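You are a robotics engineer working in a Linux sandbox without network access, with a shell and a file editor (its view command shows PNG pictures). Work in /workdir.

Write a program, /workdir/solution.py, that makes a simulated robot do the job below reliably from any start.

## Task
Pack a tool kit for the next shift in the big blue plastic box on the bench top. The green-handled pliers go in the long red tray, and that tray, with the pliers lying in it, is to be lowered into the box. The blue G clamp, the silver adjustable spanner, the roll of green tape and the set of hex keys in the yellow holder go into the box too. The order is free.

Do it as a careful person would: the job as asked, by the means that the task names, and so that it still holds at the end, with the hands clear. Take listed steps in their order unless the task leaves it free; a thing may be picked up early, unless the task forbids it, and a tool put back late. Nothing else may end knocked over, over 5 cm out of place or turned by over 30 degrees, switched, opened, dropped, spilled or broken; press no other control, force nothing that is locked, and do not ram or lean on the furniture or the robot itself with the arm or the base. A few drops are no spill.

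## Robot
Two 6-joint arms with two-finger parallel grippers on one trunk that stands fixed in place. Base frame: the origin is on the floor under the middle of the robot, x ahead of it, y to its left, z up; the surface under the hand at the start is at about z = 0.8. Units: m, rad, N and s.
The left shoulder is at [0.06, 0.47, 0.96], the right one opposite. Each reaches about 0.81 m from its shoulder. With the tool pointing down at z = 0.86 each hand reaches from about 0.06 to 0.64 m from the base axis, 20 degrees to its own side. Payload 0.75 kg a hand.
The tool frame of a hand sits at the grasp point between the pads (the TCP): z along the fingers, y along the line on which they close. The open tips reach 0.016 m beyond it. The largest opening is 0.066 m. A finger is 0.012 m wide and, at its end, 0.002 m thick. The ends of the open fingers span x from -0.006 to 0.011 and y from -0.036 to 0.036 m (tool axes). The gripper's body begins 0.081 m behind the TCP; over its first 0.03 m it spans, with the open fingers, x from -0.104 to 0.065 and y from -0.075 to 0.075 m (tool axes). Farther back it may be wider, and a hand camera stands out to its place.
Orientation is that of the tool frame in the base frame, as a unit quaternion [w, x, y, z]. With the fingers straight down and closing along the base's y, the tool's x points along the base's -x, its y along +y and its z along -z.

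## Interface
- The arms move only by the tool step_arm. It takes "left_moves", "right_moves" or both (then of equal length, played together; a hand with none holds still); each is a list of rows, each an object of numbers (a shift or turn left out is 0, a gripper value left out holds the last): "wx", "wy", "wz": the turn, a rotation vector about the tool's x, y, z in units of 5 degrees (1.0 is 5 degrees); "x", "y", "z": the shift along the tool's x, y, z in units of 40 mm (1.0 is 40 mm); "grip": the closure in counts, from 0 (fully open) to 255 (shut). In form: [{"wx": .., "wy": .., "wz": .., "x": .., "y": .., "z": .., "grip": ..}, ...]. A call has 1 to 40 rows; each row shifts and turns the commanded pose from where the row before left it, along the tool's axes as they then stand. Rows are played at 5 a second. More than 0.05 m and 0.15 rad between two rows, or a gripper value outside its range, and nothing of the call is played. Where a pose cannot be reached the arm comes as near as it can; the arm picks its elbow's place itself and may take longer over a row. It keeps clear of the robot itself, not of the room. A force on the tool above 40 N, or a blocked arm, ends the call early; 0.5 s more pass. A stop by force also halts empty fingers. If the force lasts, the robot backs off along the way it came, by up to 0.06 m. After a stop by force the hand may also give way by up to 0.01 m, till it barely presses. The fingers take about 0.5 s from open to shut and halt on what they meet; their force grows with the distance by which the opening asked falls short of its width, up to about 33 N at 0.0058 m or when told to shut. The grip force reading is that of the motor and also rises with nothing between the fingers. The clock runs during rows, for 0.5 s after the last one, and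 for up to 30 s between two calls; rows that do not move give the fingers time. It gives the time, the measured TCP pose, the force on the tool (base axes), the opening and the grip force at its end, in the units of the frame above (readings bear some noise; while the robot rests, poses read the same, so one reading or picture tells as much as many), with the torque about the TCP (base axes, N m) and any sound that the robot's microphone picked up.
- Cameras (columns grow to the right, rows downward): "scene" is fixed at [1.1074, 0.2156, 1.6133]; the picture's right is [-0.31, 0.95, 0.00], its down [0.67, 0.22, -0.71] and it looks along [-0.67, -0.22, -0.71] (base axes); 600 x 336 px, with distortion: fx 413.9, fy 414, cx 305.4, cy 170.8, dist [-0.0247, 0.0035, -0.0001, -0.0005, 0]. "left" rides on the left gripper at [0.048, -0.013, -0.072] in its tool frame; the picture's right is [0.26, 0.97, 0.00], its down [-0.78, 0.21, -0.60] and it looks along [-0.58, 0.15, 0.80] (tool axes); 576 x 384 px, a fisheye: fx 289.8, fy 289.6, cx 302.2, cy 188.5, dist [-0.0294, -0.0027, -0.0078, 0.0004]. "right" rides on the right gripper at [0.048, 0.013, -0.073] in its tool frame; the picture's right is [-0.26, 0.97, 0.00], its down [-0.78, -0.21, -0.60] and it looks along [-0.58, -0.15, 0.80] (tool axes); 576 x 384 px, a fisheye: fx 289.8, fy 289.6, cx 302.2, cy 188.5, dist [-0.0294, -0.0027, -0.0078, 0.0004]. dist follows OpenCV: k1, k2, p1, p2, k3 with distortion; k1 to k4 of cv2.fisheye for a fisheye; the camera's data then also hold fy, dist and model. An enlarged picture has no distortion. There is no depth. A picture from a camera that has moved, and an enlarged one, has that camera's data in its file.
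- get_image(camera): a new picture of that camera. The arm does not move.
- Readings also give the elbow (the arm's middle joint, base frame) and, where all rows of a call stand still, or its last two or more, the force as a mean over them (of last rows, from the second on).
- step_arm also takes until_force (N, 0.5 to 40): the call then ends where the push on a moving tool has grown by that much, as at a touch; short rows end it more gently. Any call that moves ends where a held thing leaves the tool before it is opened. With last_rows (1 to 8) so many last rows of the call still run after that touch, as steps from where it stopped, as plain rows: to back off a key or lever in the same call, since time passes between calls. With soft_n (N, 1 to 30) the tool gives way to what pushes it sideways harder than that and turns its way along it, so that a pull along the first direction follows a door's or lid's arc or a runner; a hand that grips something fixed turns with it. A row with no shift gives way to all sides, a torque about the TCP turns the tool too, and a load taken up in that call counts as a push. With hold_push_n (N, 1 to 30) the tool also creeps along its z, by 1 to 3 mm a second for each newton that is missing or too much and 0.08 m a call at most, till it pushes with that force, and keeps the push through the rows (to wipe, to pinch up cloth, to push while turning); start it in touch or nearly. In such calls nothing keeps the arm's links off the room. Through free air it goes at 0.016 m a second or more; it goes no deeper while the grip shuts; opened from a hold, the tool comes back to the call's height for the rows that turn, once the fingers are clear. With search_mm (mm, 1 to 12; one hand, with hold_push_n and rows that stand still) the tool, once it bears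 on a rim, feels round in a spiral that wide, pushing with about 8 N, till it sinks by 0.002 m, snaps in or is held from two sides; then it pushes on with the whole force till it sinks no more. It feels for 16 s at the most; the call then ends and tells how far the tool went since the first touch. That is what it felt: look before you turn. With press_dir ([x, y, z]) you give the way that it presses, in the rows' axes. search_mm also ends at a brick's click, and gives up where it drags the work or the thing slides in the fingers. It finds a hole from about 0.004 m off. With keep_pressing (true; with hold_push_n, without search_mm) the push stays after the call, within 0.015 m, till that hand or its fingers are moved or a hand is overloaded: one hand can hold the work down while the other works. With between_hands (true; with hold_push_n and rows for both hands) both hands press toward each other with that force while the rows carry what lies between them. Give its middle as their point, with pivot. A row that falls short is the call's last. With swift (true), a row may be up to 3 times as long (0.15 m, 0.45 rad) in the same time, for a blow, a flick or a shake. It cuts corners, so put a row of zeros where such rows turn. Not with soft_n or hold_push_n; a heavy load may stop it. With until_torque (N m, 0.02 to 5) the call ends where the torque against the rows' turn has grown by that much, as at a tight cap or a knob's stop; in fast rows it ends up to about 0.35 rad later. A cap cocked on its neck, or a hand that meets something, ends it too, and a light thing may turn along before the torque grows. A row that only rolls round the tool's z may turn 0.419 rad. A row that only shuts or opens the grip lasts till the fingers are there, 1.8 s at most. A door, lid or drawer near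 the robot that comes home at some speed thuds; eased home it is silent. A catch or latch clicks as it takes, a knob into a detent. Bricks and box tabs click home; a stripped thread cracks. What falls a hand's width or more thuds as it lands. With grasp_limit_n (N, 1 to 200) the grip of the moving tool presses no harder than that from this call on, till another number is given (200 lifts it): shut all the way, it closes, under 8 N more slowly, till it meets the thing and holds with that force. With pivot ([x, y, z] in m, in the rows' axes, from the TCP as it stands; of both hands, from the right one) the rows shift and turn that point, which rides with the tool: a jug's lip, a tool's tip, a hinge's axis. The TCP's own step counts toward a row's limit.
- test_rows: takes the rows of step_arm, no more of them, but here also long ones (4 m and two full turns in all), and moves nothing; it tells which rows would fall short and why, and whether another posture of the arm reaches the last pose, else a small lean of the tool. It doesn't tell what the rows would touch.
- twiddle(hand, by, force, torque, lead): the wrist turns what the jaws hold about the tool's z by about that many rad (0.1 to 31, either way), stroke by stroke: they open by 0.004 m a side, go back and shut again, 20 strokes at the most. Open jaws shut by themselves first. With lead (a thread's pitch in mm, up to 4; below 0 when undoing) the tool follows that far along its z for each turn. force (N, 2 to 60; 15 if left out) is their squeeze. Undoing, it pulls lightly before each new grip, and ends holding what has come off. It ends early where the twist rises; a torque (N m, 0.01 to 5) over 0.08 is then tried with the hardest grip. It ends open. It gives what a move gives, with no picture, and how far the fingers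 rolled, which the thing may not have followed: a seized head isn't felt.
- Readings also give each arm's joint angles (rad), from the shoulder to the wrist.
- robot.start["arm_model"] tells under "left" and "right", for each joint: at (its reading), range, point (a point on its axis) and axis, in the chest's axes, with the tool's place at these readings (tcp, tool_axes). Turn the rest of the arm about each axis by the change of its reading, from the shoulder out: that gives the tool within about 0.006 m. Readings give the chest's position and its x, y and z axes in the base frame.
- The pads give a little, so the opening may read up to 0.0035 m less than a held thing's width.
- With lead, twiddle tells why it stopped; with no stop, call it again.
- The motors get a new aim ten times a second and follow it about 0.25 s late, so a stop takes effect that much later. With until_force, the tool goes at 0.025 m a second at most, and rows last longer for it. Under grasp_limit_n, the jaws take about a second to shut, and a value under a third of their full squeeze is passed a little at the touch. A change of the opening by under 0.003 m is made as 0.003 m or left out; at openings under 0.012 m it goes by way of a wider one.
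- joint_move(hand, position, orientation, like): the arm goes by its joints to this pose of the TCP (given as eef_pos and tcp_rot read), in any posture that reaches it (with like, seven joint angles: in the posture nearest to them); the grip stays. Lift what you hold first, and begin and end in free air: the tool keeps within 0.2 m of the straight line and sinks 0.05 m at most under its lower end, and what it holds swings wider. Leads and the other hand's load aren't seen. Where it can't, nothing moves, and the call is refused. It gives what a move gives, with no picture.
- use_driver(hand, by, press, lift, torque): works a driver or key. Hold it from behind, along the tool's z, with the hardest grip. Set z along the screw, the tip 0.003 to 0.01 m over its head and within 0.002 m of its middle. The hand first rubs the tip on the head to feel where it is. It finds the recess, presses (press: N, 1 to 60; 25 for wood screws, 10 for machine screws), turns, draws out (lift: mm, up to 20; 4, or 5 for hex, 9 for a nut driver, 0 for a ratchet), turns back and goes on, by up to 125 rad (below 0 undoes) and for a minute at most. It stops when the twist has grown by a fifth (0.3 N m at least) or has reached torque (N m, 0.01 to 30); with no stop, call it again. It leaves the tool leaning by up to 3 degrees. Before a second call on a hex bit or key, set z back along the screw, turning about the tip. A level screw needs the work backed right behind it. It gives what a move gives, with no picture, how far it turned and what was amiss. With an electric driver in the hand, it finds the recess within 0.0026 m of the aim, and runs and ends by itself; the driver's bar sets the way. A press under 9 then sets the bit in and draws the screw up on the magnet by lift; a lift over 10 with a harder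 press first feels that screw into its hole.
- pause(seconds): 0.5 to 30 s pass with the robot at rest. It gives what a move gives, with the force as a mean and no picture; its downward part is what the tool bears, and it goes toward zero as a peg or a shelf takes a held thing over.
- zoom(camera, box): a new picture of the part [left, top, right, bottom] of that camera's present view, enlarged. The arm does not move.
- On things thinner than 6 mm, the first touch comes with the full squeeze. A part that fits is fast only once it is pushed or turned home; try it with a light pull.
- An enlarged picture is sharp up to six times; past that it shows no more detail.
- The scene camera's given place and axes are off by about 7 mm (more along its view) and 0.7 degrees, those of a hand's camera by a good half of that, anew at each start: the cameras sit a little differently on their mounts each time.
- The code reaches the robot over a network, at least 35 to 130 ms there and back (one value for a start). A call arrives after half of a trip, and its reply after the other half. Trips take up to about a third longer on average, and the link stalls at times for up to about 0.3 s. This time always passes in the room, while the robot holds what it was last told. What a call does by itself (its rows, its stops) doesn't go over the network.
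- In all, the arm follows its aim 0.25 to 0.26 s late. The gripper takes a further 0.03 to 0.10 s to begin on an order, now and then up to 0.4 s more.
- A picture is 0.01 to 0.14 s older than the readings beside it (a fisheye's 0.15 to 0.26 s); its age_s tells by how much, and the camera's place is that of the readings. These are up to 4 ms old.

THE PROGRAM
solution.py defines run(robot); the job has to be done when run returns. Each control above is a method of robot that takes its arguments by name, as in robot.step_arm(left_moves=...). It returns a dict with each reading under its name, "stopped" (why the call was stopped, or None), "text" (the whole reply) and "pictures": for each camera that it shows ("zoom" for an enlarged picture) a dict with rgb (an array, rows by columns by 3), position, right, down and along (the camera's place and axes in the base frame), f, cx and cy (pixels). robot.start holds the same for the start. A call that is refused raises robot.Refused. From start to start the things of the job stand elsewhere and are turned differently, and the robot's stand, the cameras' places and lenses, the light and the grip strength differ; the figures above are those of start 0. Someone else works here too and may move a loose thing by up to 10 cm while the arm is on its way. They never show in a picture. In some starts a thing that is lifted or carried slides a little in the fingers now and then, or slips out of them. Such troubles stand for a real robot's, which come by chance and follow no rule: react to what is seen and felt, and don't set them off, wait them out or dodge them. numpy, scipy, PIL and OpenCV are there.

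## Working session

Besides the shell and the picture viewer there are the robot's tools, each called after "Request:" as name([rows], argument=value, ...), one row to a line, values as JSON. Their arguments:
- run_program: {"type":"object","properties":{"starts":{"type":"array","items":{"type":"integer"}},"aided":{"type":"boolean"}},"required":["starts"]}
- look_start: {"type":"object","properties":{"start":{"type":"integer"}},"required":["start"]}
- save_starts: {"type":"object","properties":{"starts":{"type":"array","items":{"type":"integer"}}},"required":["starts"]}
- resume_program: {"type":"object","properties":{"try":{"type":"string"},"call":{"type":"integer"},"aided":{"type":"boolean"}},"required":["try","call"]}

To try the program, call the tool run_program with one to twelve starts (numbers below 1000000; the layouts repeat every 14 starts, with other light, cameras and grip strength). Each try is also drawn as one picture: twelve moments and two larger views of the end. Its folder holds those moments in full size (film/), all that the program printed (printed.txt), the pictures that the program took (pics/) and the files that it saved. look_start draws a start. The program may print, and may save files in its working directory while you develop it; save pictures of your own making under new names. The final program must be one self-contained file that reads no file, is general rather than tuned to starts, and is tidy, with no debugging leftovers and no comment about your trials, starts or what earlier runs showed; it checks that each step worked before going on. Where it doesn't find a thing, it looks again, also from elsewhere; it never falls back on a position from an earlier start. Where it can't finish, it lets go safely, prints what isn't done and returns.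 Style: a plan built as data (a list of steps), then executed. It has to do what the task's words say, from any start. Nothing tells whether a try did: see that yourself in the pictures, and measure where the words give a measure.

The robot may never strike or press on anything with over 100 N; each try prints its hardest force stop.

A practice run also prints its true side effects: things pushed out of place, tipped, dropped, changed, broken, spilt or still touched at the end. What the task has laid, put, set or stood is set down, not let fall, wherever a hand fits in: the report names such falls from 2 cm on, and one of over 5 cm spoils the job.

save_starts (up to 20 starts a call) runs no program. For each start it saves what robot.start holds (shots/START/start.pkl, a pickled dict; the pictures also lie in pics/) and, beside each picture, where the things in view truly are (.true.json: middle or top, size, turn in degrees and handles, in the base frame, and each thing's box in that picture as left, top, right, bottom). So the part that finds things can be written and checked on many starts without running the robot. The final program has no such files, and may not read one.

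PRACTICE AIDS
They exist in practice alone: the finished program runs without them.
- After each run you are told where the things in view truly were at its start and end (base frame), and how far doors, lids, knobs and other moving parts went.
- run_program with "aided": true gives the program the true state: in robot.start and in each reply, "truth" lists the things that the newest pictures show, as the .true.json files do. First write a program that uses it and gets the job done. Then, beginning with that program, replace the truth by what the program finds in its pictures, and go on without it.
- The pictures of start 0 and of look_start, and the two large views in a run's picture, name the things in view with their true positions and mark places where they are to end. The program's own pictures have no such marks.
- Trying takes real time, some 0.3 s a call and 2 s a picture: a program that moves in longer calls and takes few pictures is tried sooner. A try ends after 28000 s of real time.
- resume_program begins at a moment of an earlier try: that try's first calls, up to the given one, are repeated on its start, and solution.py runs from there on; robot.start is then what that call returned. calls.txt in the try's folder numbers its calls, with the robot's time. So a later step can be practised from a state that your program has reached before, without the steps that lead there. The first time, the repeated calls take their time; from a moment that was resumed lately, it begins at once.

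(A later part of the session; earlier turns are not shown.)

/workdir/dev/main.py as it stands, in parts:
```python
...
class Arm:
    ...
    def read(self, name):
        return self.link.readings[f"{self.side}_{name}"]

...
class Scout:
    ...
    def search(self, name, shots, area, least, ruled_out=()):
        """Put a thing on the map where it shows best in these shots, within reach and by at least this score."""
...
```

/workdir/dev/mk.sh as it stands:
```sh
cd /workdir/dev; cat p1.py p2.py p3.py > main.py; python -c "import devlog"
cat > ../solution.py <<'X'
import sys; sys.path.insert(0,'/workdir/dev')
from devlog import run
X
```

Request:
resume_program(try="021_start15", call=177, aided=true)

```text
start 15: the program ran to its end; ended at 267 s after 17 calls; force stops 0; side effects: none; picture: runs/023_start15/film.png
truly, at the start (base frame, m): pliers middle [0.316, 0.437, 0.808], turned 178.0 degrees; pin tray middle [0.404, 0.348, 0.812], turned -8.0 degrees; parts tote middle [0.442, 0.067, 0.86], turned -1.0 degrees; g clamp middle [0.447, -0.216, 0.813], turned -6.0 degrees; adjustable spanner middle [0.461, -0.373, 0.808], turned 157.0 degrees; insulating tape middle [0.702, -0.161, 0.809], turned 83.0 degrees; hex key set middle [0.675, 0.278, 0.814], turned 3.0 degrees
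truly, at the end (base frame, m): pliers middle [0.518, 0.398, 0.812], turned -146.0 degrees; pin tray middle [0.511, 0.383, 0.812], turned 35.0 degrees; parts tote middle [0.442, 0.067, 0.86], turned -1.0 degrees; g clamp middle [0.447, -0.216, 0.813], turned -6.0 degrees; adjustable spanner middle [0.461, -0.373, 0.808], turned 157.0 degrees; insulating tape middle [0.702, -0.161, 0.809], turned 83.0 degrees; hex key set middle [0.675, 0.278, 0.814], turned 3.0 degrees; route card middle [0.625, 0.55, 0.801], turned -90.0 degrees; zinc screw middle [0.693, 0.51, 0.809], turned -12.0 degrees; pre-inked stamp middle [0.762, 0.35, 0.834], turned -90.0 degrees; screw tray middle [0.725, 0.52, 0.817], turned -88.0 degrees; zinc screw middle [0.733, 0.51, 0.809], turned -12.0 degrees; zinc screw middle [0.757, 0.53, 0.809], turned 168.0 degrees; cleaning pad middle [0.68, 0.65, 0.816]; oil bottle middle [0.782, 0.19, 0.904], turned -90.0 degrees; oil bottle cap middle [0.782, 0.19, 1.003], turned -90.0 degrees
plain [0.5082 0.3925 0.855 ] 0.051 0.1 b 16.2/3.6 [([0.506, 0.383, 0.832], 32.0, [0.807, 0.858])]
  narrow down [0.5115 0.3924 0.8401] 0.0405 0.3 b -0.6/-13.2 [([0.51, 0.378, 0.812], 29.0, [0.8, 0.825])]
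narrow [0.5096 0.392  0.856 ] 0.0405 0.0 b 16.0/3.4 [([0.514, 0.38, 0.831], 44.0, [0.8, 0.862])]
  press down [0.5114 0.3907 0.8413] 0.0513 0.1 b -5.1/-17.7 [([0.511, 0.383, 0.812], 35.0, [0.8, 0.825])]
press [0.5125 0.3931 0.8654] 0.0513 0.1 b 12.8/0.2 [([0.511, 0.383, 0.812], 35.0, [0.8, 0.825])]
```

```bash
cd /workdir/dev; cat > w5.py <<'E'
import re,glob,numpy as np
out={}
for f in sorted(glob.glob('../runs/0[12][0-9]_*/log.txt')):
    run=f.split('/')[2]
    if run[:3]<'017': continue
    L=open(f).read().split('\n'); name=None; on=False
    for i,l in enumerate(L):
        m=re.search(r'PICK (.*) (left|right) cost',l)
        if m: name=m.group(1); on=False
        if 'grip 255' in l: on=True
        elif 'slipped' in l: on=False
        elif on and re.search(r' grip \d+',l):
            on=False
            mv=[x for x in L[i+1:i+40] if '->' in x][:2]
            b=[float(re.search(r'b\S+/(\S+)',x).group(1)) for x in mv]
            tr=[x for x in L[i+1:i+25] if 'track '+name in x][:1]
            out.setdefault(name,[]).append((b[0],b[1],run,re.search(r'L(\d+)',mv[0]).group(1),tr[0].split('track '+name)[1][:16] if tr else ''))
for n,v in out.items():
    a=np.array([x[:2] for x in v]); print(n,len(v),np.percentile(a[:,0],[0,10,50,90,100]).round(1),np.percentile(a[:,1],[0,10,50,90,100]).round(1),'untracked',sum('ok' not in x[4] for x in v))
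    print('   ',[x for x in v if x[0]>1.3 or (n in('pliers','tray') and 'ok' not in x[4])])
E
python w5.py
```

```text
pliers 26 [-1.3 -0.7 -0.1  0.3  2.4] [-1.1 -1.1 -0.4  0.4  3.2] untracked 1
    [(2.4, 3.2, '021_start15', '460', ' 0.17/0.65 FAIL ')]
tray 33 [-0.4 -0.2  0.4  0.7  1. ] [-0.8 -0.6 -0.1  0.3  0.7] untracked 0
    []
clamp 30 [-0.6 -0.2  0.6  1.   1.5] [-0.8 -0.4  0.3  0.7  0.9] untracked 2
    [(1.5, 0.7, '019_start10', '563', ' 0.94/0.70 ok (5')]
spanner 27 [-0.8 -0.3  0.5  1.   1.4] [-13.9  -0.9  -0.1   0.8   1.1] untracked 3
    [(1.4, 0.4, '017_start4', '563', ' 0.49/0.62 FAIL ')]
tape 27 [-0.4 -0.1  0.7  1.2  2.4] [-0.8 -0.5  0.4  0.9  1.2] untracked 2
    [(2.4, 0.5, '017_start3', '519', ' 0.93/0.70 ok (3'), (1.4, 1.2, '021_start24', '561', ' 0.88/0.90 ok (4')]
hex keys 28 [-0.3 -0.1  0.4  0.9  1.3] [-3.8 -0.8  0.2  0.7  1. ] untracked 3
    []
```

```bash
cd /workdir/dev && sh mk.sh; wc -l p1.py p2.py p3.py main.py; cat p1.py
```

```text
   582 p1.py
   644 p2.py
   462 p3.py
  1688 main.py
  3376 total
"""Pack the tool kit into the blue box.

The things are found by matching their outlines in the pictures.  One Kalman
filter holds where they lie together with the errors of the scene camera and of
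both arms, so every look with a hand camera also corrects that arm.  Grips and
places in the box are chosen together, for reach and for clearance.  The job is
the list PLAN at the end; each step is checked, and repeated if it did not hold.

Poses are 4 x 4 matrices in the base frame.  The hand frame is the tool frame
turned upright: it is the identity with the fingers down, closing along y.
"""
import functools
import itertools
from contextlib import suppress
from dataclasses import dataclass, field, replace

import cv2
import numpy as np
from numpy.linalg import inv, norm
from scipy import ndimage
from scipy.spatial.transform import Rotation

MM = 0.001
DEG = np.pi / 180
BENCH = 0.8                                 # height of the bench top
WORK_AREA = ((0.17, 0.92), (-0.70, 0.78))   # x and y range in which things are sought
SIDES = ("left", "right")


# ---------------------------------------------------------------- geometry

def turn(vector):
    return Rotation.from_rotvec(vector).as_matrix()


def frame(rotation=np.eye(3), at=(0, 0, 0)):
    pose = np.eye(4)
    pose[:3, :3], pose[:3, 3] = rotation, at
    return pose


def shift(x=0.0, y=0.0, z=0.0):
    return frame(at=(x, y, z))


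def flat(x, y, yaw, z=0.0):
    return frame(turn([0, 0, yaw]), (x, y, z))


def twist(vector):
    return frame(turn(vector[3:]), vector[:3])


def untwist(pose):
    return np.r_[pose[:3, 3], Rotation.from_matrix(pose[:3, :3]).as_rotvec()]


def apply(pose, points):
    return np.asarray(points) @ pose[:3, :3].T + pose[:3, 3]


def yaw_of(pose):
    """The turn about the vertical that is left when the lean is taken out."""
    return np.arctan2(pose[..., 1, 0] - pose[..., 0, 1], pose[..., 0, 0] + pose[..., 1, 1])


def wrap(angle, period=2 * np.pi):
    return (angle + period / 2) % period - period / 2


def ramp(value, low, high):
    return np.clip((value - low) / (high - low), 0, 1)


def spread(*deviations):
    """The covariance of three shifts (mm) and three turns (degrees)."""
    return np.diag((np.array(deviations) * np.repeat([MM, DEG], 3)) ** 2)


def nudge(pose, by):
    """The pose shifted, and turned about its own origin, along the base's axes."""
    return frame(by[:3, :3] @ pose[:3, :3], pose[:3, 3] + by[:3, 3])


HEADINGS = np.arange(0, 360, 15) * DEG
DIRECTIONS = np.c_[np.cos(HEADINGS), np.sin(HEADINGS)]
QUARTER = len(HEADINGS) // 4


def extents(points):
    """How far the points reach toward each of the HEADINGS."""
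    return (points[:, :2] @ DIRECTIONS.T).max(0)


# ---------------------------------------------------------------- shapes (convex parts, in mm)

def block(xs, ys, zs):
    return np.array(list(itertools.product(xs, ys, zs)), float)


def prism(corners, zs):
    return np.array([(x, y, z) for x, y in corners for z in zs], float)


def rounded(length, width, radius, zs, at=(0, 0), steps=5):
    angles = np.concatenate([np.linspace(0, 90, steps) + 90 * k for k in range(4)]) * DEG
    centres = np.repeat([[1, 1], [-1, 1], [-1, -1], [1, -1]], steps, 0)
    centres = centres * [length / 2 - radius, width / 2 - radius] + at
    return prism(centres + radius * np.c_[np.cos(angles), np.sin(angles)], zs)


def drum(xs, y, z, radius):
    angles = np.arange(0, 360, 22.5) * DEG
    return np.array([(x, y + radius * np.cos(a), z + radius * np.sin(a)) for x in xs for a in angles])


def tube(nodes):
    """Parts along nodes of (x, y, z, level radius, upright radius)."""
    k = np.arange(60) + 0.5
    z, around = 1 - k / 30, k * np.pi * (3 - 5 ** 0.5)
    ball = 1.025 * np.c_[np.sqrt(1 - z * z) * np.cos(around), np.sqrt(1 - z * z) * np.sin(around), z]
    balls = [np.array(node[:3]) + ball * (node[3], node[3], node[4]) for node in nodes]
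    return [np.vstack(pair) for pair in zip(balls, balls[1:])]


def bend(x, y, radius, start):
    return [(x + radius * np.cos(a), y + radius * np.sin(a)) for a in (start - np.arange(0, 91, 30)) * DEG]


def mirrored(parts):
    return [part * [1, -1, 1] for part in parts]


def both_sides(parts):
    return parts + mirrored(parts)


def metres(parts):
    return [part * MM for part in parts]


def walk(loop, step):
    """Evenly spaced points round a closed polygon, and its direction at each."""
    sides = np.roll(loop, -1, 0) - loop
    lengths = norm(sides, axis=1) + 1e-12
    ends = np.r_[0, np.cumsum(lengths)]
    along = np.arange(min(step, ends[-1]) / 2, ends[-1], step)
    k = np.searchsorted(ends, along) - 1
    ways = sides[k] / lengths[k, None]
    return loop[k] + ways * (along - ends[k])[:, None], ways


def hull(points, seen_as=None):
    plane = points[:, :2] if seen_as is None else seen_as
    return points[cv2.convexHull(plane.astype(np.float32), returnPoints=False).ravel()]


def outline(parts, eye, step, masks=()):
    """Points on the silhouette of the parts as seen from an eye above them, outside the masks, and its direction."""
    def cast(points):
        return (points[:, :2] - eye[:2]) / np.maximum(eye[2] - points[:, 2:], MM)

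    loops = [hull(part, cast(part)) for part in (*parts, *masks)]
    walks = [walk(loop, step) for loop in loops[:len(parts)]]
    owner = np.concatenate([np.full(len(w[0]), k) for k, w in enumerate(walks)])
    points, ways = (np.vstack(column) for column in zip(*walks))
    along = cast(points + ways * 1e-4) - cast(points)
    along /= norm(along, axis=1, keepdims=True) + 1e-15
    outside = cast(points) + along[:, ::-1] * [1, -1] * 0.4 * MM / max(eye[2], 0.03)
    keep = np.ones(len(points), bool)
    for k, loop in enumerate(loops):
        corners = cast(loop)
        sides = np.roll(corners, -1, 0) - corners
        cross = sides[:, 0] * (outside[:, 1:] - corners[:, 1]) - sides[:, 1] * (outside[:, :1] - corners[:, 0])
        keep &= ~((cross >= 0).all(1) & (owner != k))
    return points[keep], ways[keep]


@dataclass(frozen=True)
class Grip:
    """A place to take a thing by: the pinch point and the hand's yaw in the thing's frame."""
    x: float
    y: float
    yaw: float
    width: float            # of the thing between the fingers
    opening: float          # of the fingers on the way down
    tip_height: float       # of the fingertips over what the thing lies on
    cost: float = 0.0
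    pitch: float = 40.0     # largest lean about the closing line, degrees
    roll: float = 8.0       # largest lean across it, degrees
    wobble: float = 5.0     # by how much the thing may roll in the fingers, degrees

    @property
    def snug(self):
        """The opening with which the fingers go the last bit down."""
        return min(self.opening, self.width + 0.008 + self.roll / 3000)


@dataclass(eq=False)
class Shape:
    """A thing as it lies in one way; its origin is under its middle."""
    colour: str
    seen: list                                      # the parts that have this colour
    bare: list = field(default_factory=list)        # its other parts
    holes: list = field(default_factory=list)       # loops that bound the colour from within
    mixed: list = field(default_factory=list)       # parts of many colours, against which it has no clear edge
    grips: list = field(default_factory=list)
    period: float = 2 * np.pi                       # of its symmetry about the vertical
    hollow: tuple = None                            # inner length, width and floor height
    vague: float = 1.0                              # how many times less sure its edges are
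    shut: "Shape" = None                            # what a squeeze makes of it, if it lies open
    cover_cost: float = 14.0                        # of laying another thing partly on it

    def __post_init__(self):
        self.parts = self.seen + self.bare + self.mixed
        self.corners = np.vstack(self.parts)
        self.height = self.corners[:, 2].max()
        self.extents = extents(self.corners)
        self.radius = self.extents.max()
        self.contours = {}
        self.prisms = [(extents(part), part[:, 2].max()) for part in self.parts]

    def inset(self, points):
        """How far points lie within the inner walls of a hollow shape."""
        return (np.array(self.hollow[:2]) / 2 - np.abs(points[..., :2])).min(-1)

    def distance(self, points, from_within=False):
        """How near the points come to the shape, or from within to the walls of a hollow one."""
        if from_within:
            return np.maximum(self.inset(points), points[:, 2] - self.height).min()
        along = points[:, :2] @ DIRECTIONS.T
        return min(np.maximum((along - sides).max(1), points[:, 2] - top).min() for sides, top in self.prisms)

    def hides(self, points, eye):
        """Which points the walls of a hollow shape hide from an eye."""
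        share = np.clip((self.height - points[..., 2]) / np.maximum(eye[2] - points[..., 2], MM), 0, 1)
        ray = np.array([points + (eye - points) * share[..., None] * part for part in (0.25, 0.5, 0.75, 1)])
        blocked = (np.abs(ray[..., :2]) < self.extents[[0, QUARTER]] + 2 * MM).all(-1).any(0)
        return np.where(self.inset(points) > -2 * MM, self.inset(ray[-1]) < 0, blocked & (share > 0))

    def contour(self, eye, step):
        pieces = [outline(self.seen, eye, step, self.mixed)] + [walk(hole[::-1], step) for hole in self.holes]
        return (np.vstack(column) for column in zip(*pieces))

    def rough_contour(self, eye, step):
        """The contour for an eye near this one, kept for reuse."""
        height = 2.0 ** (np.round(2 * np.log2(eye[2])) / 2)
        key = (*(np.round(3 * eye[:2] / eye[2]) / 3 * height), height)
        if key not in self.contours:
            self.contours[key] = tuple(self.contour(np.array(key), step))
        return self.contours[key]

    def turned_over(self):
        return replace(self, seen=mirrored(self.seen), bare=mirrored(self.bare),
                       holes=[hole[::-1] for hole in mirrored(self.holes)],
                       grips=[replace(grip, y=-grip.y, yaw=-grip.yaw) for grip in self.grips])


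BOX = Shape(
    "blue", metres([rounded(311, 411, 20, (115, 120)), rounded(298.5, 398.5, 14, (3, 115))]),
    period=np.pi, hollow=(0.290, 0.390, 0.005))

TRAY = Shape(
    "red", metres([rounded(229.5, 64.7, 10, (3, 24.3))]),
    period=np.pi, hollow=(0.225, 0.060, 0.003), cover_cost=40.0)


def pliers(angle, **details):
    """The pliers, opened by so many degrees."""
    handle = tube([(x, y, 8.5, r, 1.25 * r) for x, y, r in (
        (-80, 20.5, 6.5), (-60, 21, 6.5), (-40, 21, 6.5), (-15, 18.5, 6.8), (9, 14.8, 8.2))])
    steel = [prism([(16, 0), (16, 18), (36, 11.5), (36, 0)], (3, 14)),
             prism([(36, 0), (36, -11.5), (68, -12), (87, -5), (87, 0)], (2, 15))]
    swing = shift(x=45) @ flat(0, 0, -angle / 2 * DEG) @ shift(x=-45)
    seen, bare = (metres(both_sides([apply(swing, part) for part in parts])) for parts in (handle, steel))
    return Shape("green", seen, bare, **details)


PLIERS = pliers(0, grips=[
    Grip(0.010, 0, 0, 0.047, 0.066, 0.003, pitch=25, roll=0),
    Grip(0.010, 0, 0, 0.047, 0.056, 0.003, 2.0, pitch=25, roll=0),
    Grip(0.030, 0, 0, 0.032, 0.040, 0.004, 12.0, pitch=25, roll=0)])

OPEN_PLIERS = [pliers(angle, shut=PLIERS, grips=[Grip(0.026 + angle / 5000, 0, 0, 0.033, 0.066, 0.003)])
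               for angle in range(6, 43, 4)]

CLAMP = Shape(
    "violet",
    metres(tube([(x, y, 12, 10.5, 10) for x, y in
                 [(-36, -12)] + bend(-11, 14, 25, 180) + bend(62, 14, 25, 90) + [(87, -12)]])
           + [drum((-47, -25), -20.5, 12.5, 12), drum((74, 82), -20.5, 12.5, 11.5)]),
    bare=metres([drum((-97, 18), -20.5, 12.5, 5.5), drum((18, 27), -20.5, 12.5, 11),
                 block((-92, -86), (-50, 10), (10, 16))]),
    grips=[Grip(0.014, 0.039, 0, 0.021, 0.046, 0.001, roll=16, wobble=15),
           Grip(-0.036, 0.006, 90 * DEG, 0.021, 0.050, 0.001, 60.0, wobble=15)])

SPANNER = Shape(
    "steel",
    metres([np.vstack([rounded(19.3, 19.3, 9.6, (7, 10), at=(-95.4, 1)), block((8,), (-7.6, 9.6), (7, 10))]),
            prism([(7, -7.6), (7, 9.6), (38, 14), (44, -13)], (8, 10)),
            prism([(35, 6), (39.5, 21), (45.5, 25.5), (70.5, 28), (74, 0), (64, -24), (50.5, -18), (43, -13)], (11, 14)),
            prism([(70, 28), (83.5, 24.5), (95.5, 15), (103, 0), (72, 9)], (13, 14)),
            prism([(71.5, -3), (97, -13), (85.5, -24), (75.5, -27.5), (63.5, -24)], (13, 14))]),
    bare=metres([block((45, 70), (-15, 22), (0, 11))]),
    holes=metres([rounded(11, 11, 5.5, (10,), at=(-95, 1)),
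                  prism([(64, -8.7), (69.6, 10.2), (55, 14.6), (49.2, -4.2)], (14,))]),
    grips=[Grip(0.006, 0.001, 0, 0.021, 0.052, 0.001, roll=0, wobble=1),
           Grip(0.006, 0.001, 0, 0.021, 0.042, 0.001, 40.0, wobble=1)],
    vague=3, cover_cost=10.0)

TAPE = Shape(
    "green", metres([rounded(62, 62, 31, (1, 19), steps=9)]),
    holes=metres([rounded(41, 41, 20.5, (19,), steps=9)]), period=0.0,
    grips=[Grip(0.024 * np.cos(a), 0.024 * np.sin(a), a + 90 * DEG, 0.0135, 0.038, 0.002, pitch=44)
           for a in np.arange(0, 360, 30) * DEG])

HEX_KEYS = Shape(
    "yellow", metres(both_sides([block((-51.7, 51.7), (13.3, 18), (3, 27.3))])),
    mixed=metres([block((-50, 50), (-13.3, 13.3), (2, 23))]),
    period=np.pi,
    grips=[Grip(x, 0, 0, 0.036, 0.066, 0.002, abs(x) / 0.03, pitch=44, roll=24) for x in (0, 0.025, -0.025)])

HEX_KEYS_ON_SIDE = Shape(
    "yellow", metres([block((-52, 52), (-14, 14), (1, 36))]),
    period=np.pi, grips=[Grip(0, 0, 0, 0.028, 0.060, 0.002, roll=24)])

SHAPES = {
    "box": [BOX],
    "tray": [TRAY],
    "pliers": [PLIERS, *OPEN_PLIERS],
    "clamp": [CLAMP, CLAMP.turned_over()],
    "spanner": [SPANNER, SPANNER.turned_over()],
    "tape": [TAPE],
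    "hex keys": [HEX_KEYS, HEX_KEYS_ON_SIDE],
}

TIP = 0.016                 # the fingertips' depth under the TCP
FULL_OPENING = 0.066


def finger_wedges(opening):
    """The straight lower parts of both fingers, in the hand frame."""
    wedge = np.vstack([block((-8.0, 1.85), (0.07, 1.87), (-16,)),
                       block((-21.2,), (4.5, 30.7), (50,)), block((25.2,), (6.4, 18), (50,))])
    return both_sides([wedge * MM + [0, opening / 2, 0]])


def finger_blocks(opening):
    """Two blocks for each finger that cover all of it, in the hand frame."""
    lower = np.vstack([block((-8, 2), (0, 2), (-16,)), block((-21, 23), (3, 26), (40,))])
    knuckle = block((-31, 31), (3, 27), (38, 68))
    return both_sides([part * MM + [0, opening / 2, 0] for part in (lower, knuckle)])


HAND_BLOCKS = metres([
    block((-20, 25), (-75, 75), (66, 86)),          # rail
    block((-33, 38), (-75, 75), (86, 112)),         # its plate
    block((-66, -33), (-28, 28), (56, 90)),         # hand camera
    block((38, 116), (-25, 25), (95, 155)),         # bracket
    block((-32, 38), (-40, 40), (112, 215))])       # wrist


# ---------------------------------------------------------------- pictures

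def sample(image, pixels, outside=np.nan):
    grid = pixels.astype(np.float32).reshape(-1, pixels.shape[-2], 2)
    values = cv2.remap(image, grid[..., 0], grid[..., 1], cv2.INTER_LINEAR,
                       borderMode=cv2.BORDER_CONSTANT, borderValue=outside)
    return values.reshape(pixels.shape[:-1] + image.shape[2:])


class View:
    """One picture, white-balanced, with its lens and a mask of what it cannot show."""

    def __init__(self, picture, white=None):
        self.picture = picture
        self.f = picture["f"]
        axes = np.c_[picture["right"], picture["down"], picture["along"]]
        self.stated = frame(Rotation.from_matrix(axes).as_matrix(), picture["position"])
        rgb = cv2.GaussianBlur(picture["rgb"].astype(np.float32), (0, 0), 0.7)
        high, low = rgb.max(2), rgb.min(2)
        grey = (high - low < 0.25 * high) & (high > 60) & (high < 240)
        if white is None:
            white = np.median(rgb[grey], 0) if grey.sum() > 2000 else np.full(3, 140.0)
        self.white = white
        self.rgb = rgb * (white.mean() / white).astype(np.float32)
        self.blind = np.zeros(high.shape, np.float32)
        if picture.get("model") == "fisheye":
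            rows, columns = np.indices(high.shape)
            self.blind[np.hypot(columns - picture["cx"], rows - picture["cy"]) > 1.0 * self.f] = 1
        self.maps = {}

    def pixels(self, points):
        """Where points, given in the camera's frame, show in the picture."""
        x, y, z = np.moveaxis(points, -1, 0)
        model, k = self.picture.get("model"), self.picture.get("dist")
        if model == "fisheye":
            across = np.hypot(x, y) + 1e-12
            angle = np.minimum(np.arctan2(across, z), 1.45)
            gain = angle * np.polyval([k[3], k[2], k[1], k[0], 1], angle ** 2) / across
            u, v = x * gain, y * gain
        else:
            u, v = x / np.maximum(z, MM), y / np.maximum(z, MM)
            if k is not None:
                r2 = np.minimum(u * u + v * v, 2)
                gain = np.polyval([k[4], k[1], k[0], 1], r2)
                u, v = (u * gain + 2 * k[2] * u * v + k[3] * (r2 + 2 * u * u),
                        v * gain + 2 * k[3] * u * v + k[2] * (r2 + 2 * v * v))
        return np.stack([self.picture["cx"] + self.f * u,
                         self.picture["cy"] + self.picture.get("fy", self.f) * v], -1)

    def silhouette(self, parts, pose):
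        """A mask of what these parts hide; pose is theirs in the camera's frame."""
        mask = np.zeros(self.blind.shape, np.uint8)
        for part in parts:
            points, _ = outline([part], inv(pose)[:3, 3], 2 * MM)
            if len(points) > 2:
                cv2.fillPoly(mask, [self.pixels(apply(pose, points)).round().astype(np.int32)], 1)
        return mask

    def cover(self, parts, pose):
        """Mark as blind what these parts hide, with a margin."""
        self.blind = np.maximum(self.blind, cv2.dilate(self.silhouette(parts, pose), np.ones((9, 9), np.uint8)))

    def colour(self, name):
        """How much each pixel has of the named colour; an edge of it is a step of about 1."""
        if name not in self.maps:
            r, g, b = cv2.split(self.rgb)
            high = self.rgb.max(2)
            scale = high + 15
            rules = {
                "green": lambda: ramp((g - np.maximum(r, b)) / scale, 0.06, 0.26),
                "red": lambda: ramp((r - np.maximum(g, b)) / scale, 0.15, 0.45) * (1 - ramp(g / (r + 1), 0.55, 0.7)),
                "yellow": lambda: (ramp((np.minimum(r, 1.25 * g) - b) / self.white.mean(), 0.14, 0.36)
                                   * ramp(g / (r + 1), 0.5, 0.65)),
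                "blue": lambda: ramp((b - r) / scale, 0.10, 0.36),
                "violet": lambda: ramp((b - r) / scale, 0.10, 0.36) * 2 * ramp((b - g) / (abs(b - r) + 1), 0.52, 0.76),
                "black": lambda: 1 - ramp(high / self.white.mean(), 0.25, 0.6),
                "steel": lambda: 2 * np.log(self.rgb.min(2) + 15),
            }
            self.maps[name] = rules[name]().astype(np.float32)
        return self.maps[name]

    def edges(self, colour, pose, points, ways, reach):
        """Seek the colour's edge across a contour, up to reach pixels away.

        Gives for each point the edge's distance outward, whether one was found, whether the
        point is in view, and by how many pixels it moves outward for a shift in its own frame.
        """
        at = self.pixels(apply(pose, points))
        moves = np.stack([self.pixels(apply(pose, points + axis * 1e-5)) - at for axis in np.eye(3)], 1) / 1e-5
        along = np.einsum("ni,nij->nj", ways, moves)
        out = along[:, ::-1] * [-1, 1] / (norm(along, axis=1, keepdims=True) + 1e-12)
        span = 2 if reach < 8 else 3
        steps = np.arange(-reach - span, reach + span + 1)
        line = at[:, None] + out[:, None] * steps[:, None]
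        values = sample(self.colour(colour), line)
        values[~(sample(self.blind, line) < 0.5)] = np.nan
        count = 2 * reach + 1
        fall = sum(values[:, span - k:][:, :count] - values[:, span + k:][:, :count]
                   for k in range(1, span + 1)) / span
        in_view = np.isfinite(fall[:, reach])
        fall, steps = np.nan_to_num(fall), steps[span:-span]
        if colour == "steel":
            fall = np.maximum(fall, -0.6 * fall)
        best = np.argmax(np.minimum(fall, 1.2) * (1 - 0.5 * (steps / (reach + 1)) ** 2), 1)
        found = in_view & (fall[np.arange(len(at)), best] > 0.3)
        fine = steps[best, None] + np.arange(-3, 3.1, 0.5)
        rgb = sample(self.rgb, at[:, None] + out[:, None] * fine[..., None], 0)
        contrast = rgb[:, 1:2] - rgb[:, -2:-1]
        if colour == "steel":
            contrast = rgb[:, 4:5] - rgb[:, -5:-4]
        elif colour != "black":
            contrast -= contrast.mean(2, keepdims=True)
        slope = ((rgb[:, :-2] - rgb[:, 2:]) * contrast).sum(2)
        slope = np.maximum(slope - 0.6 * slope.max(1, keepdims=True), 0) + 1e-9
        distance = (slope * fine[:, 1:-1]).sum(1) / slope.sum(1)
        return distance, found, in_view, np.einsum("nij,nj->ni", moves, out)


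@dataclass
class Match:
    """A shape fitted into a picture."""
    pose: np.ndarray            # in the camera's frame
    noise: np.ndarray           # covariance of what the edges alone say, as a twist of that pose
    offset: np.ndarray          # the twist that they still ask for
    support: float              # share of the contour in view that lies on an edge
    in_view: float              # share of the contour that is in view

    @property
    def score(self):
        return self.support * min(self.in_view / 0.6, 1) ** 0.5


def fit(view, colour, contour, pose, covariance, reach, hidden=None, pivot=np.eye(4)):
    """Move a contour onto the picture's edges; covariance says how far it may shift and turn about pivot."""
    start, stiffness = pose, inv(covariance)
    for reach in [r for r in (40, 30, 22, 16, 11, 8, 6) if r <= reach] + [5, 4, 3, 3]:
        eye = inv(pose)[:3, 3]
        points, ways = contour(eye, max(1.5 * MM, 3 * norm(eye) / view.f))
        distance, found, in_view, gain = view.edges(colour, pose, points, ways, reach)
        if hidden is not None:
            in_view &= ~hidden(apply(pose, points))
        found &= in_view
        gain = gain @ pivot[:3, :3]
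        jacobian = np.c_[gain, np.cross(apply(inv(pivot), points), gain)]
        weight = found / (1 + (3 * distance / reach) ** 2) / 1.5 ** 2
        information, pull = jacobian.T @ (jacobian * weight[:, None]), jacobian.T @ (weight * distance)
        step = np.linalg.solve(information + stiffness, pull + stiffness @ untwist(inv(pose @ pivot) @ start @ pivot))
        pose = pose @ pivot @ twist(step) @ inv(pivot)
    slack = max(1.5, 1.2 * MM * view.f / norm(eye))
    support = (found & (np.abs(distance) < slack)).sum() / max(in_view.sum(), 1)
    noise = inv(information + np.eye(6))
    return Match(pose, noise, noise @ (pull - information @ step), support, in_view.mean())


def candidates(view, camera, shape, level, area, hidden):
    """Likely poses of a shape lying at this level, from a top view of the area."""
    cell = np.clip(shape.radius / 45, 1.5 * MM, 5 * MM)
    height = level + shape.height / 2
    border = shape.radius + 0.1
    xs, ys = (np.arange(low - border, high + border, cell) for low, high in area)
    ground = np.stack([*np.meshgrid(xs, ys), np.full((len(ys), len(xs)), height)], -1)
    in_camera = apply(inv(camera), ground)
    pixels = view.pixels(in_camera)
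    usable = sample(view.blind, pixels) < 0.5
    if hidden is not None:
        usable &= ~hidden(in_camera)
    top = np.where(usable, sample(view.colour(shape.colour), pixels), np.float32(np.nan))
    gx, gy = (np.nan_to_num(cv2.Sobel(top, cv2.CV_32F, *order)) / 8 for order in ((1, 0), (0, 1)))
    size = np.hypot(gx, gy) + 1e-6
    gx, gy, strength = gx / size, gy / size, ramp(size, 0.02, 0.12)
    if shape.colour == "steel":
        high = view.rgb.max(2)
        grey = ((high - view.rgb.min(2) < 0.2 * high) & (high > 0.5 * view.white.mean())).astype(np.float32)
        strength *= cv2.dilate(sample(grey, pixels, 0), np.ones((3, 3)))
        gx, gy, cue = gx * gx - gy * gy, 2 * gx * gy, strength * ramp(size, 0.05, 0.4)
    else:
        cue = np.nan_to_num(top)
    edge_field = cv2.GaussianBlur(np.dstack([gx, gy]) * strength[..., None], (0, 0), 1.3)
    cue = cv2.GaussianBlur(cue, (0, 0), shape.radius / cell / 4)
    cue -= 0.7 * cv2.blur(cue, (2 * int(1.3 * shape.radius / cell) + 1,) * 2)
    inner = (np.abs(xs - xs.mean()) < np.ptp(area[0]) / 2 + 0.04) & \
            (np.abs(ys - ys.mean()) < np.ptp(area[1]) / 2 + 0.04)[:, None]
    cue = cue * inner
    peaks = np.argwhere((cue == ndimage.maximum_filter(cue, int(shape.radius / cell))) & (cue > 0.03))
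    peaks = peaks[np.argsort(-cue[tuple(peaks.T)])][:10]
    yaws = np.arange(0, shape.period, max(5 * DEG, 0.011 / shape.radius)) if shape.period else [0.0]
    half = int((shape.radius + shape.height) / cell) + 2
    window = half + int(0.85 * shape.radius / cell)
    edge_field = np.pad(edge_field, ((window, window), (window, window), (0, 0)))
    results = []
    for row, column in peaks:
        patch = edge_field[row:row + 2 * window + 1, column:column + 2 * window + 1]
        eye = camera[:3, 3] - ground[row, column]
        scored = []
        for yaw in yaws:
            lying = flat(0, 0, yaw, -shape.height / 2)
            points, ways = shape.rough_contour(apply(inv(lying), eye), 1.5 * cell)
            near, far = (apply(lying, p) for p in (points, points + ways * 1e-4))
            near, far = (eye[:2] + (p[:, :2] - eye[:2]) * eye[2] / (eye[2] - p[:, 2:]) for p in (near, far))
            inward = np.arctan2(*(far - near).T[::-1]) + np.pi / 2
            inward *= 2 if shape.colour == "steel" else 1
            template = np.zeros((2 * half + 1, 2 * half + 1, 2), np.float32)
            u, v = np.clip((near / cell).round().astype(int) + half, 0, 2 * half).T
            template[v, u] = np.c_[np.cos(inward), np.sin(inward)] / len(u)
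            _, score, _, (u, v) = cv2.minMaxLoc(cv2.matchTemplate(patch, template, cv2.TM_CCORR))
            x, y = ground[row, column, :2] + (np.array([u, v]) + half - window) * cell
            scored.append((score, flat(x, y, yaw, level)))
        results += sorted(scored, key=lambda item: -item[0])[:2]
    return [pose for score, pose in sorted(results, key=lambda item: -item[0])[:6] if score > 0.06]


def calibrate_mount(view, mount, opening):
    """The hand camera's true pose in the hand frame, from where it sees the fingers."""
    def contour(eye, _):
        points, ways = outline(finger_wedges(opening), eye, MM)
        straight = points[:, 2] < np.where(points[:, 0] < -0.004, 0.022, 0.042)
        return points[straight], ways[straight]

    match = fit(view, "black", contour, inv(mount), spread(3.5, 3.5, 3.5, 0.25, 0.25, 0.25), 40, pivot=mount)
    return inv(match.pose)
```

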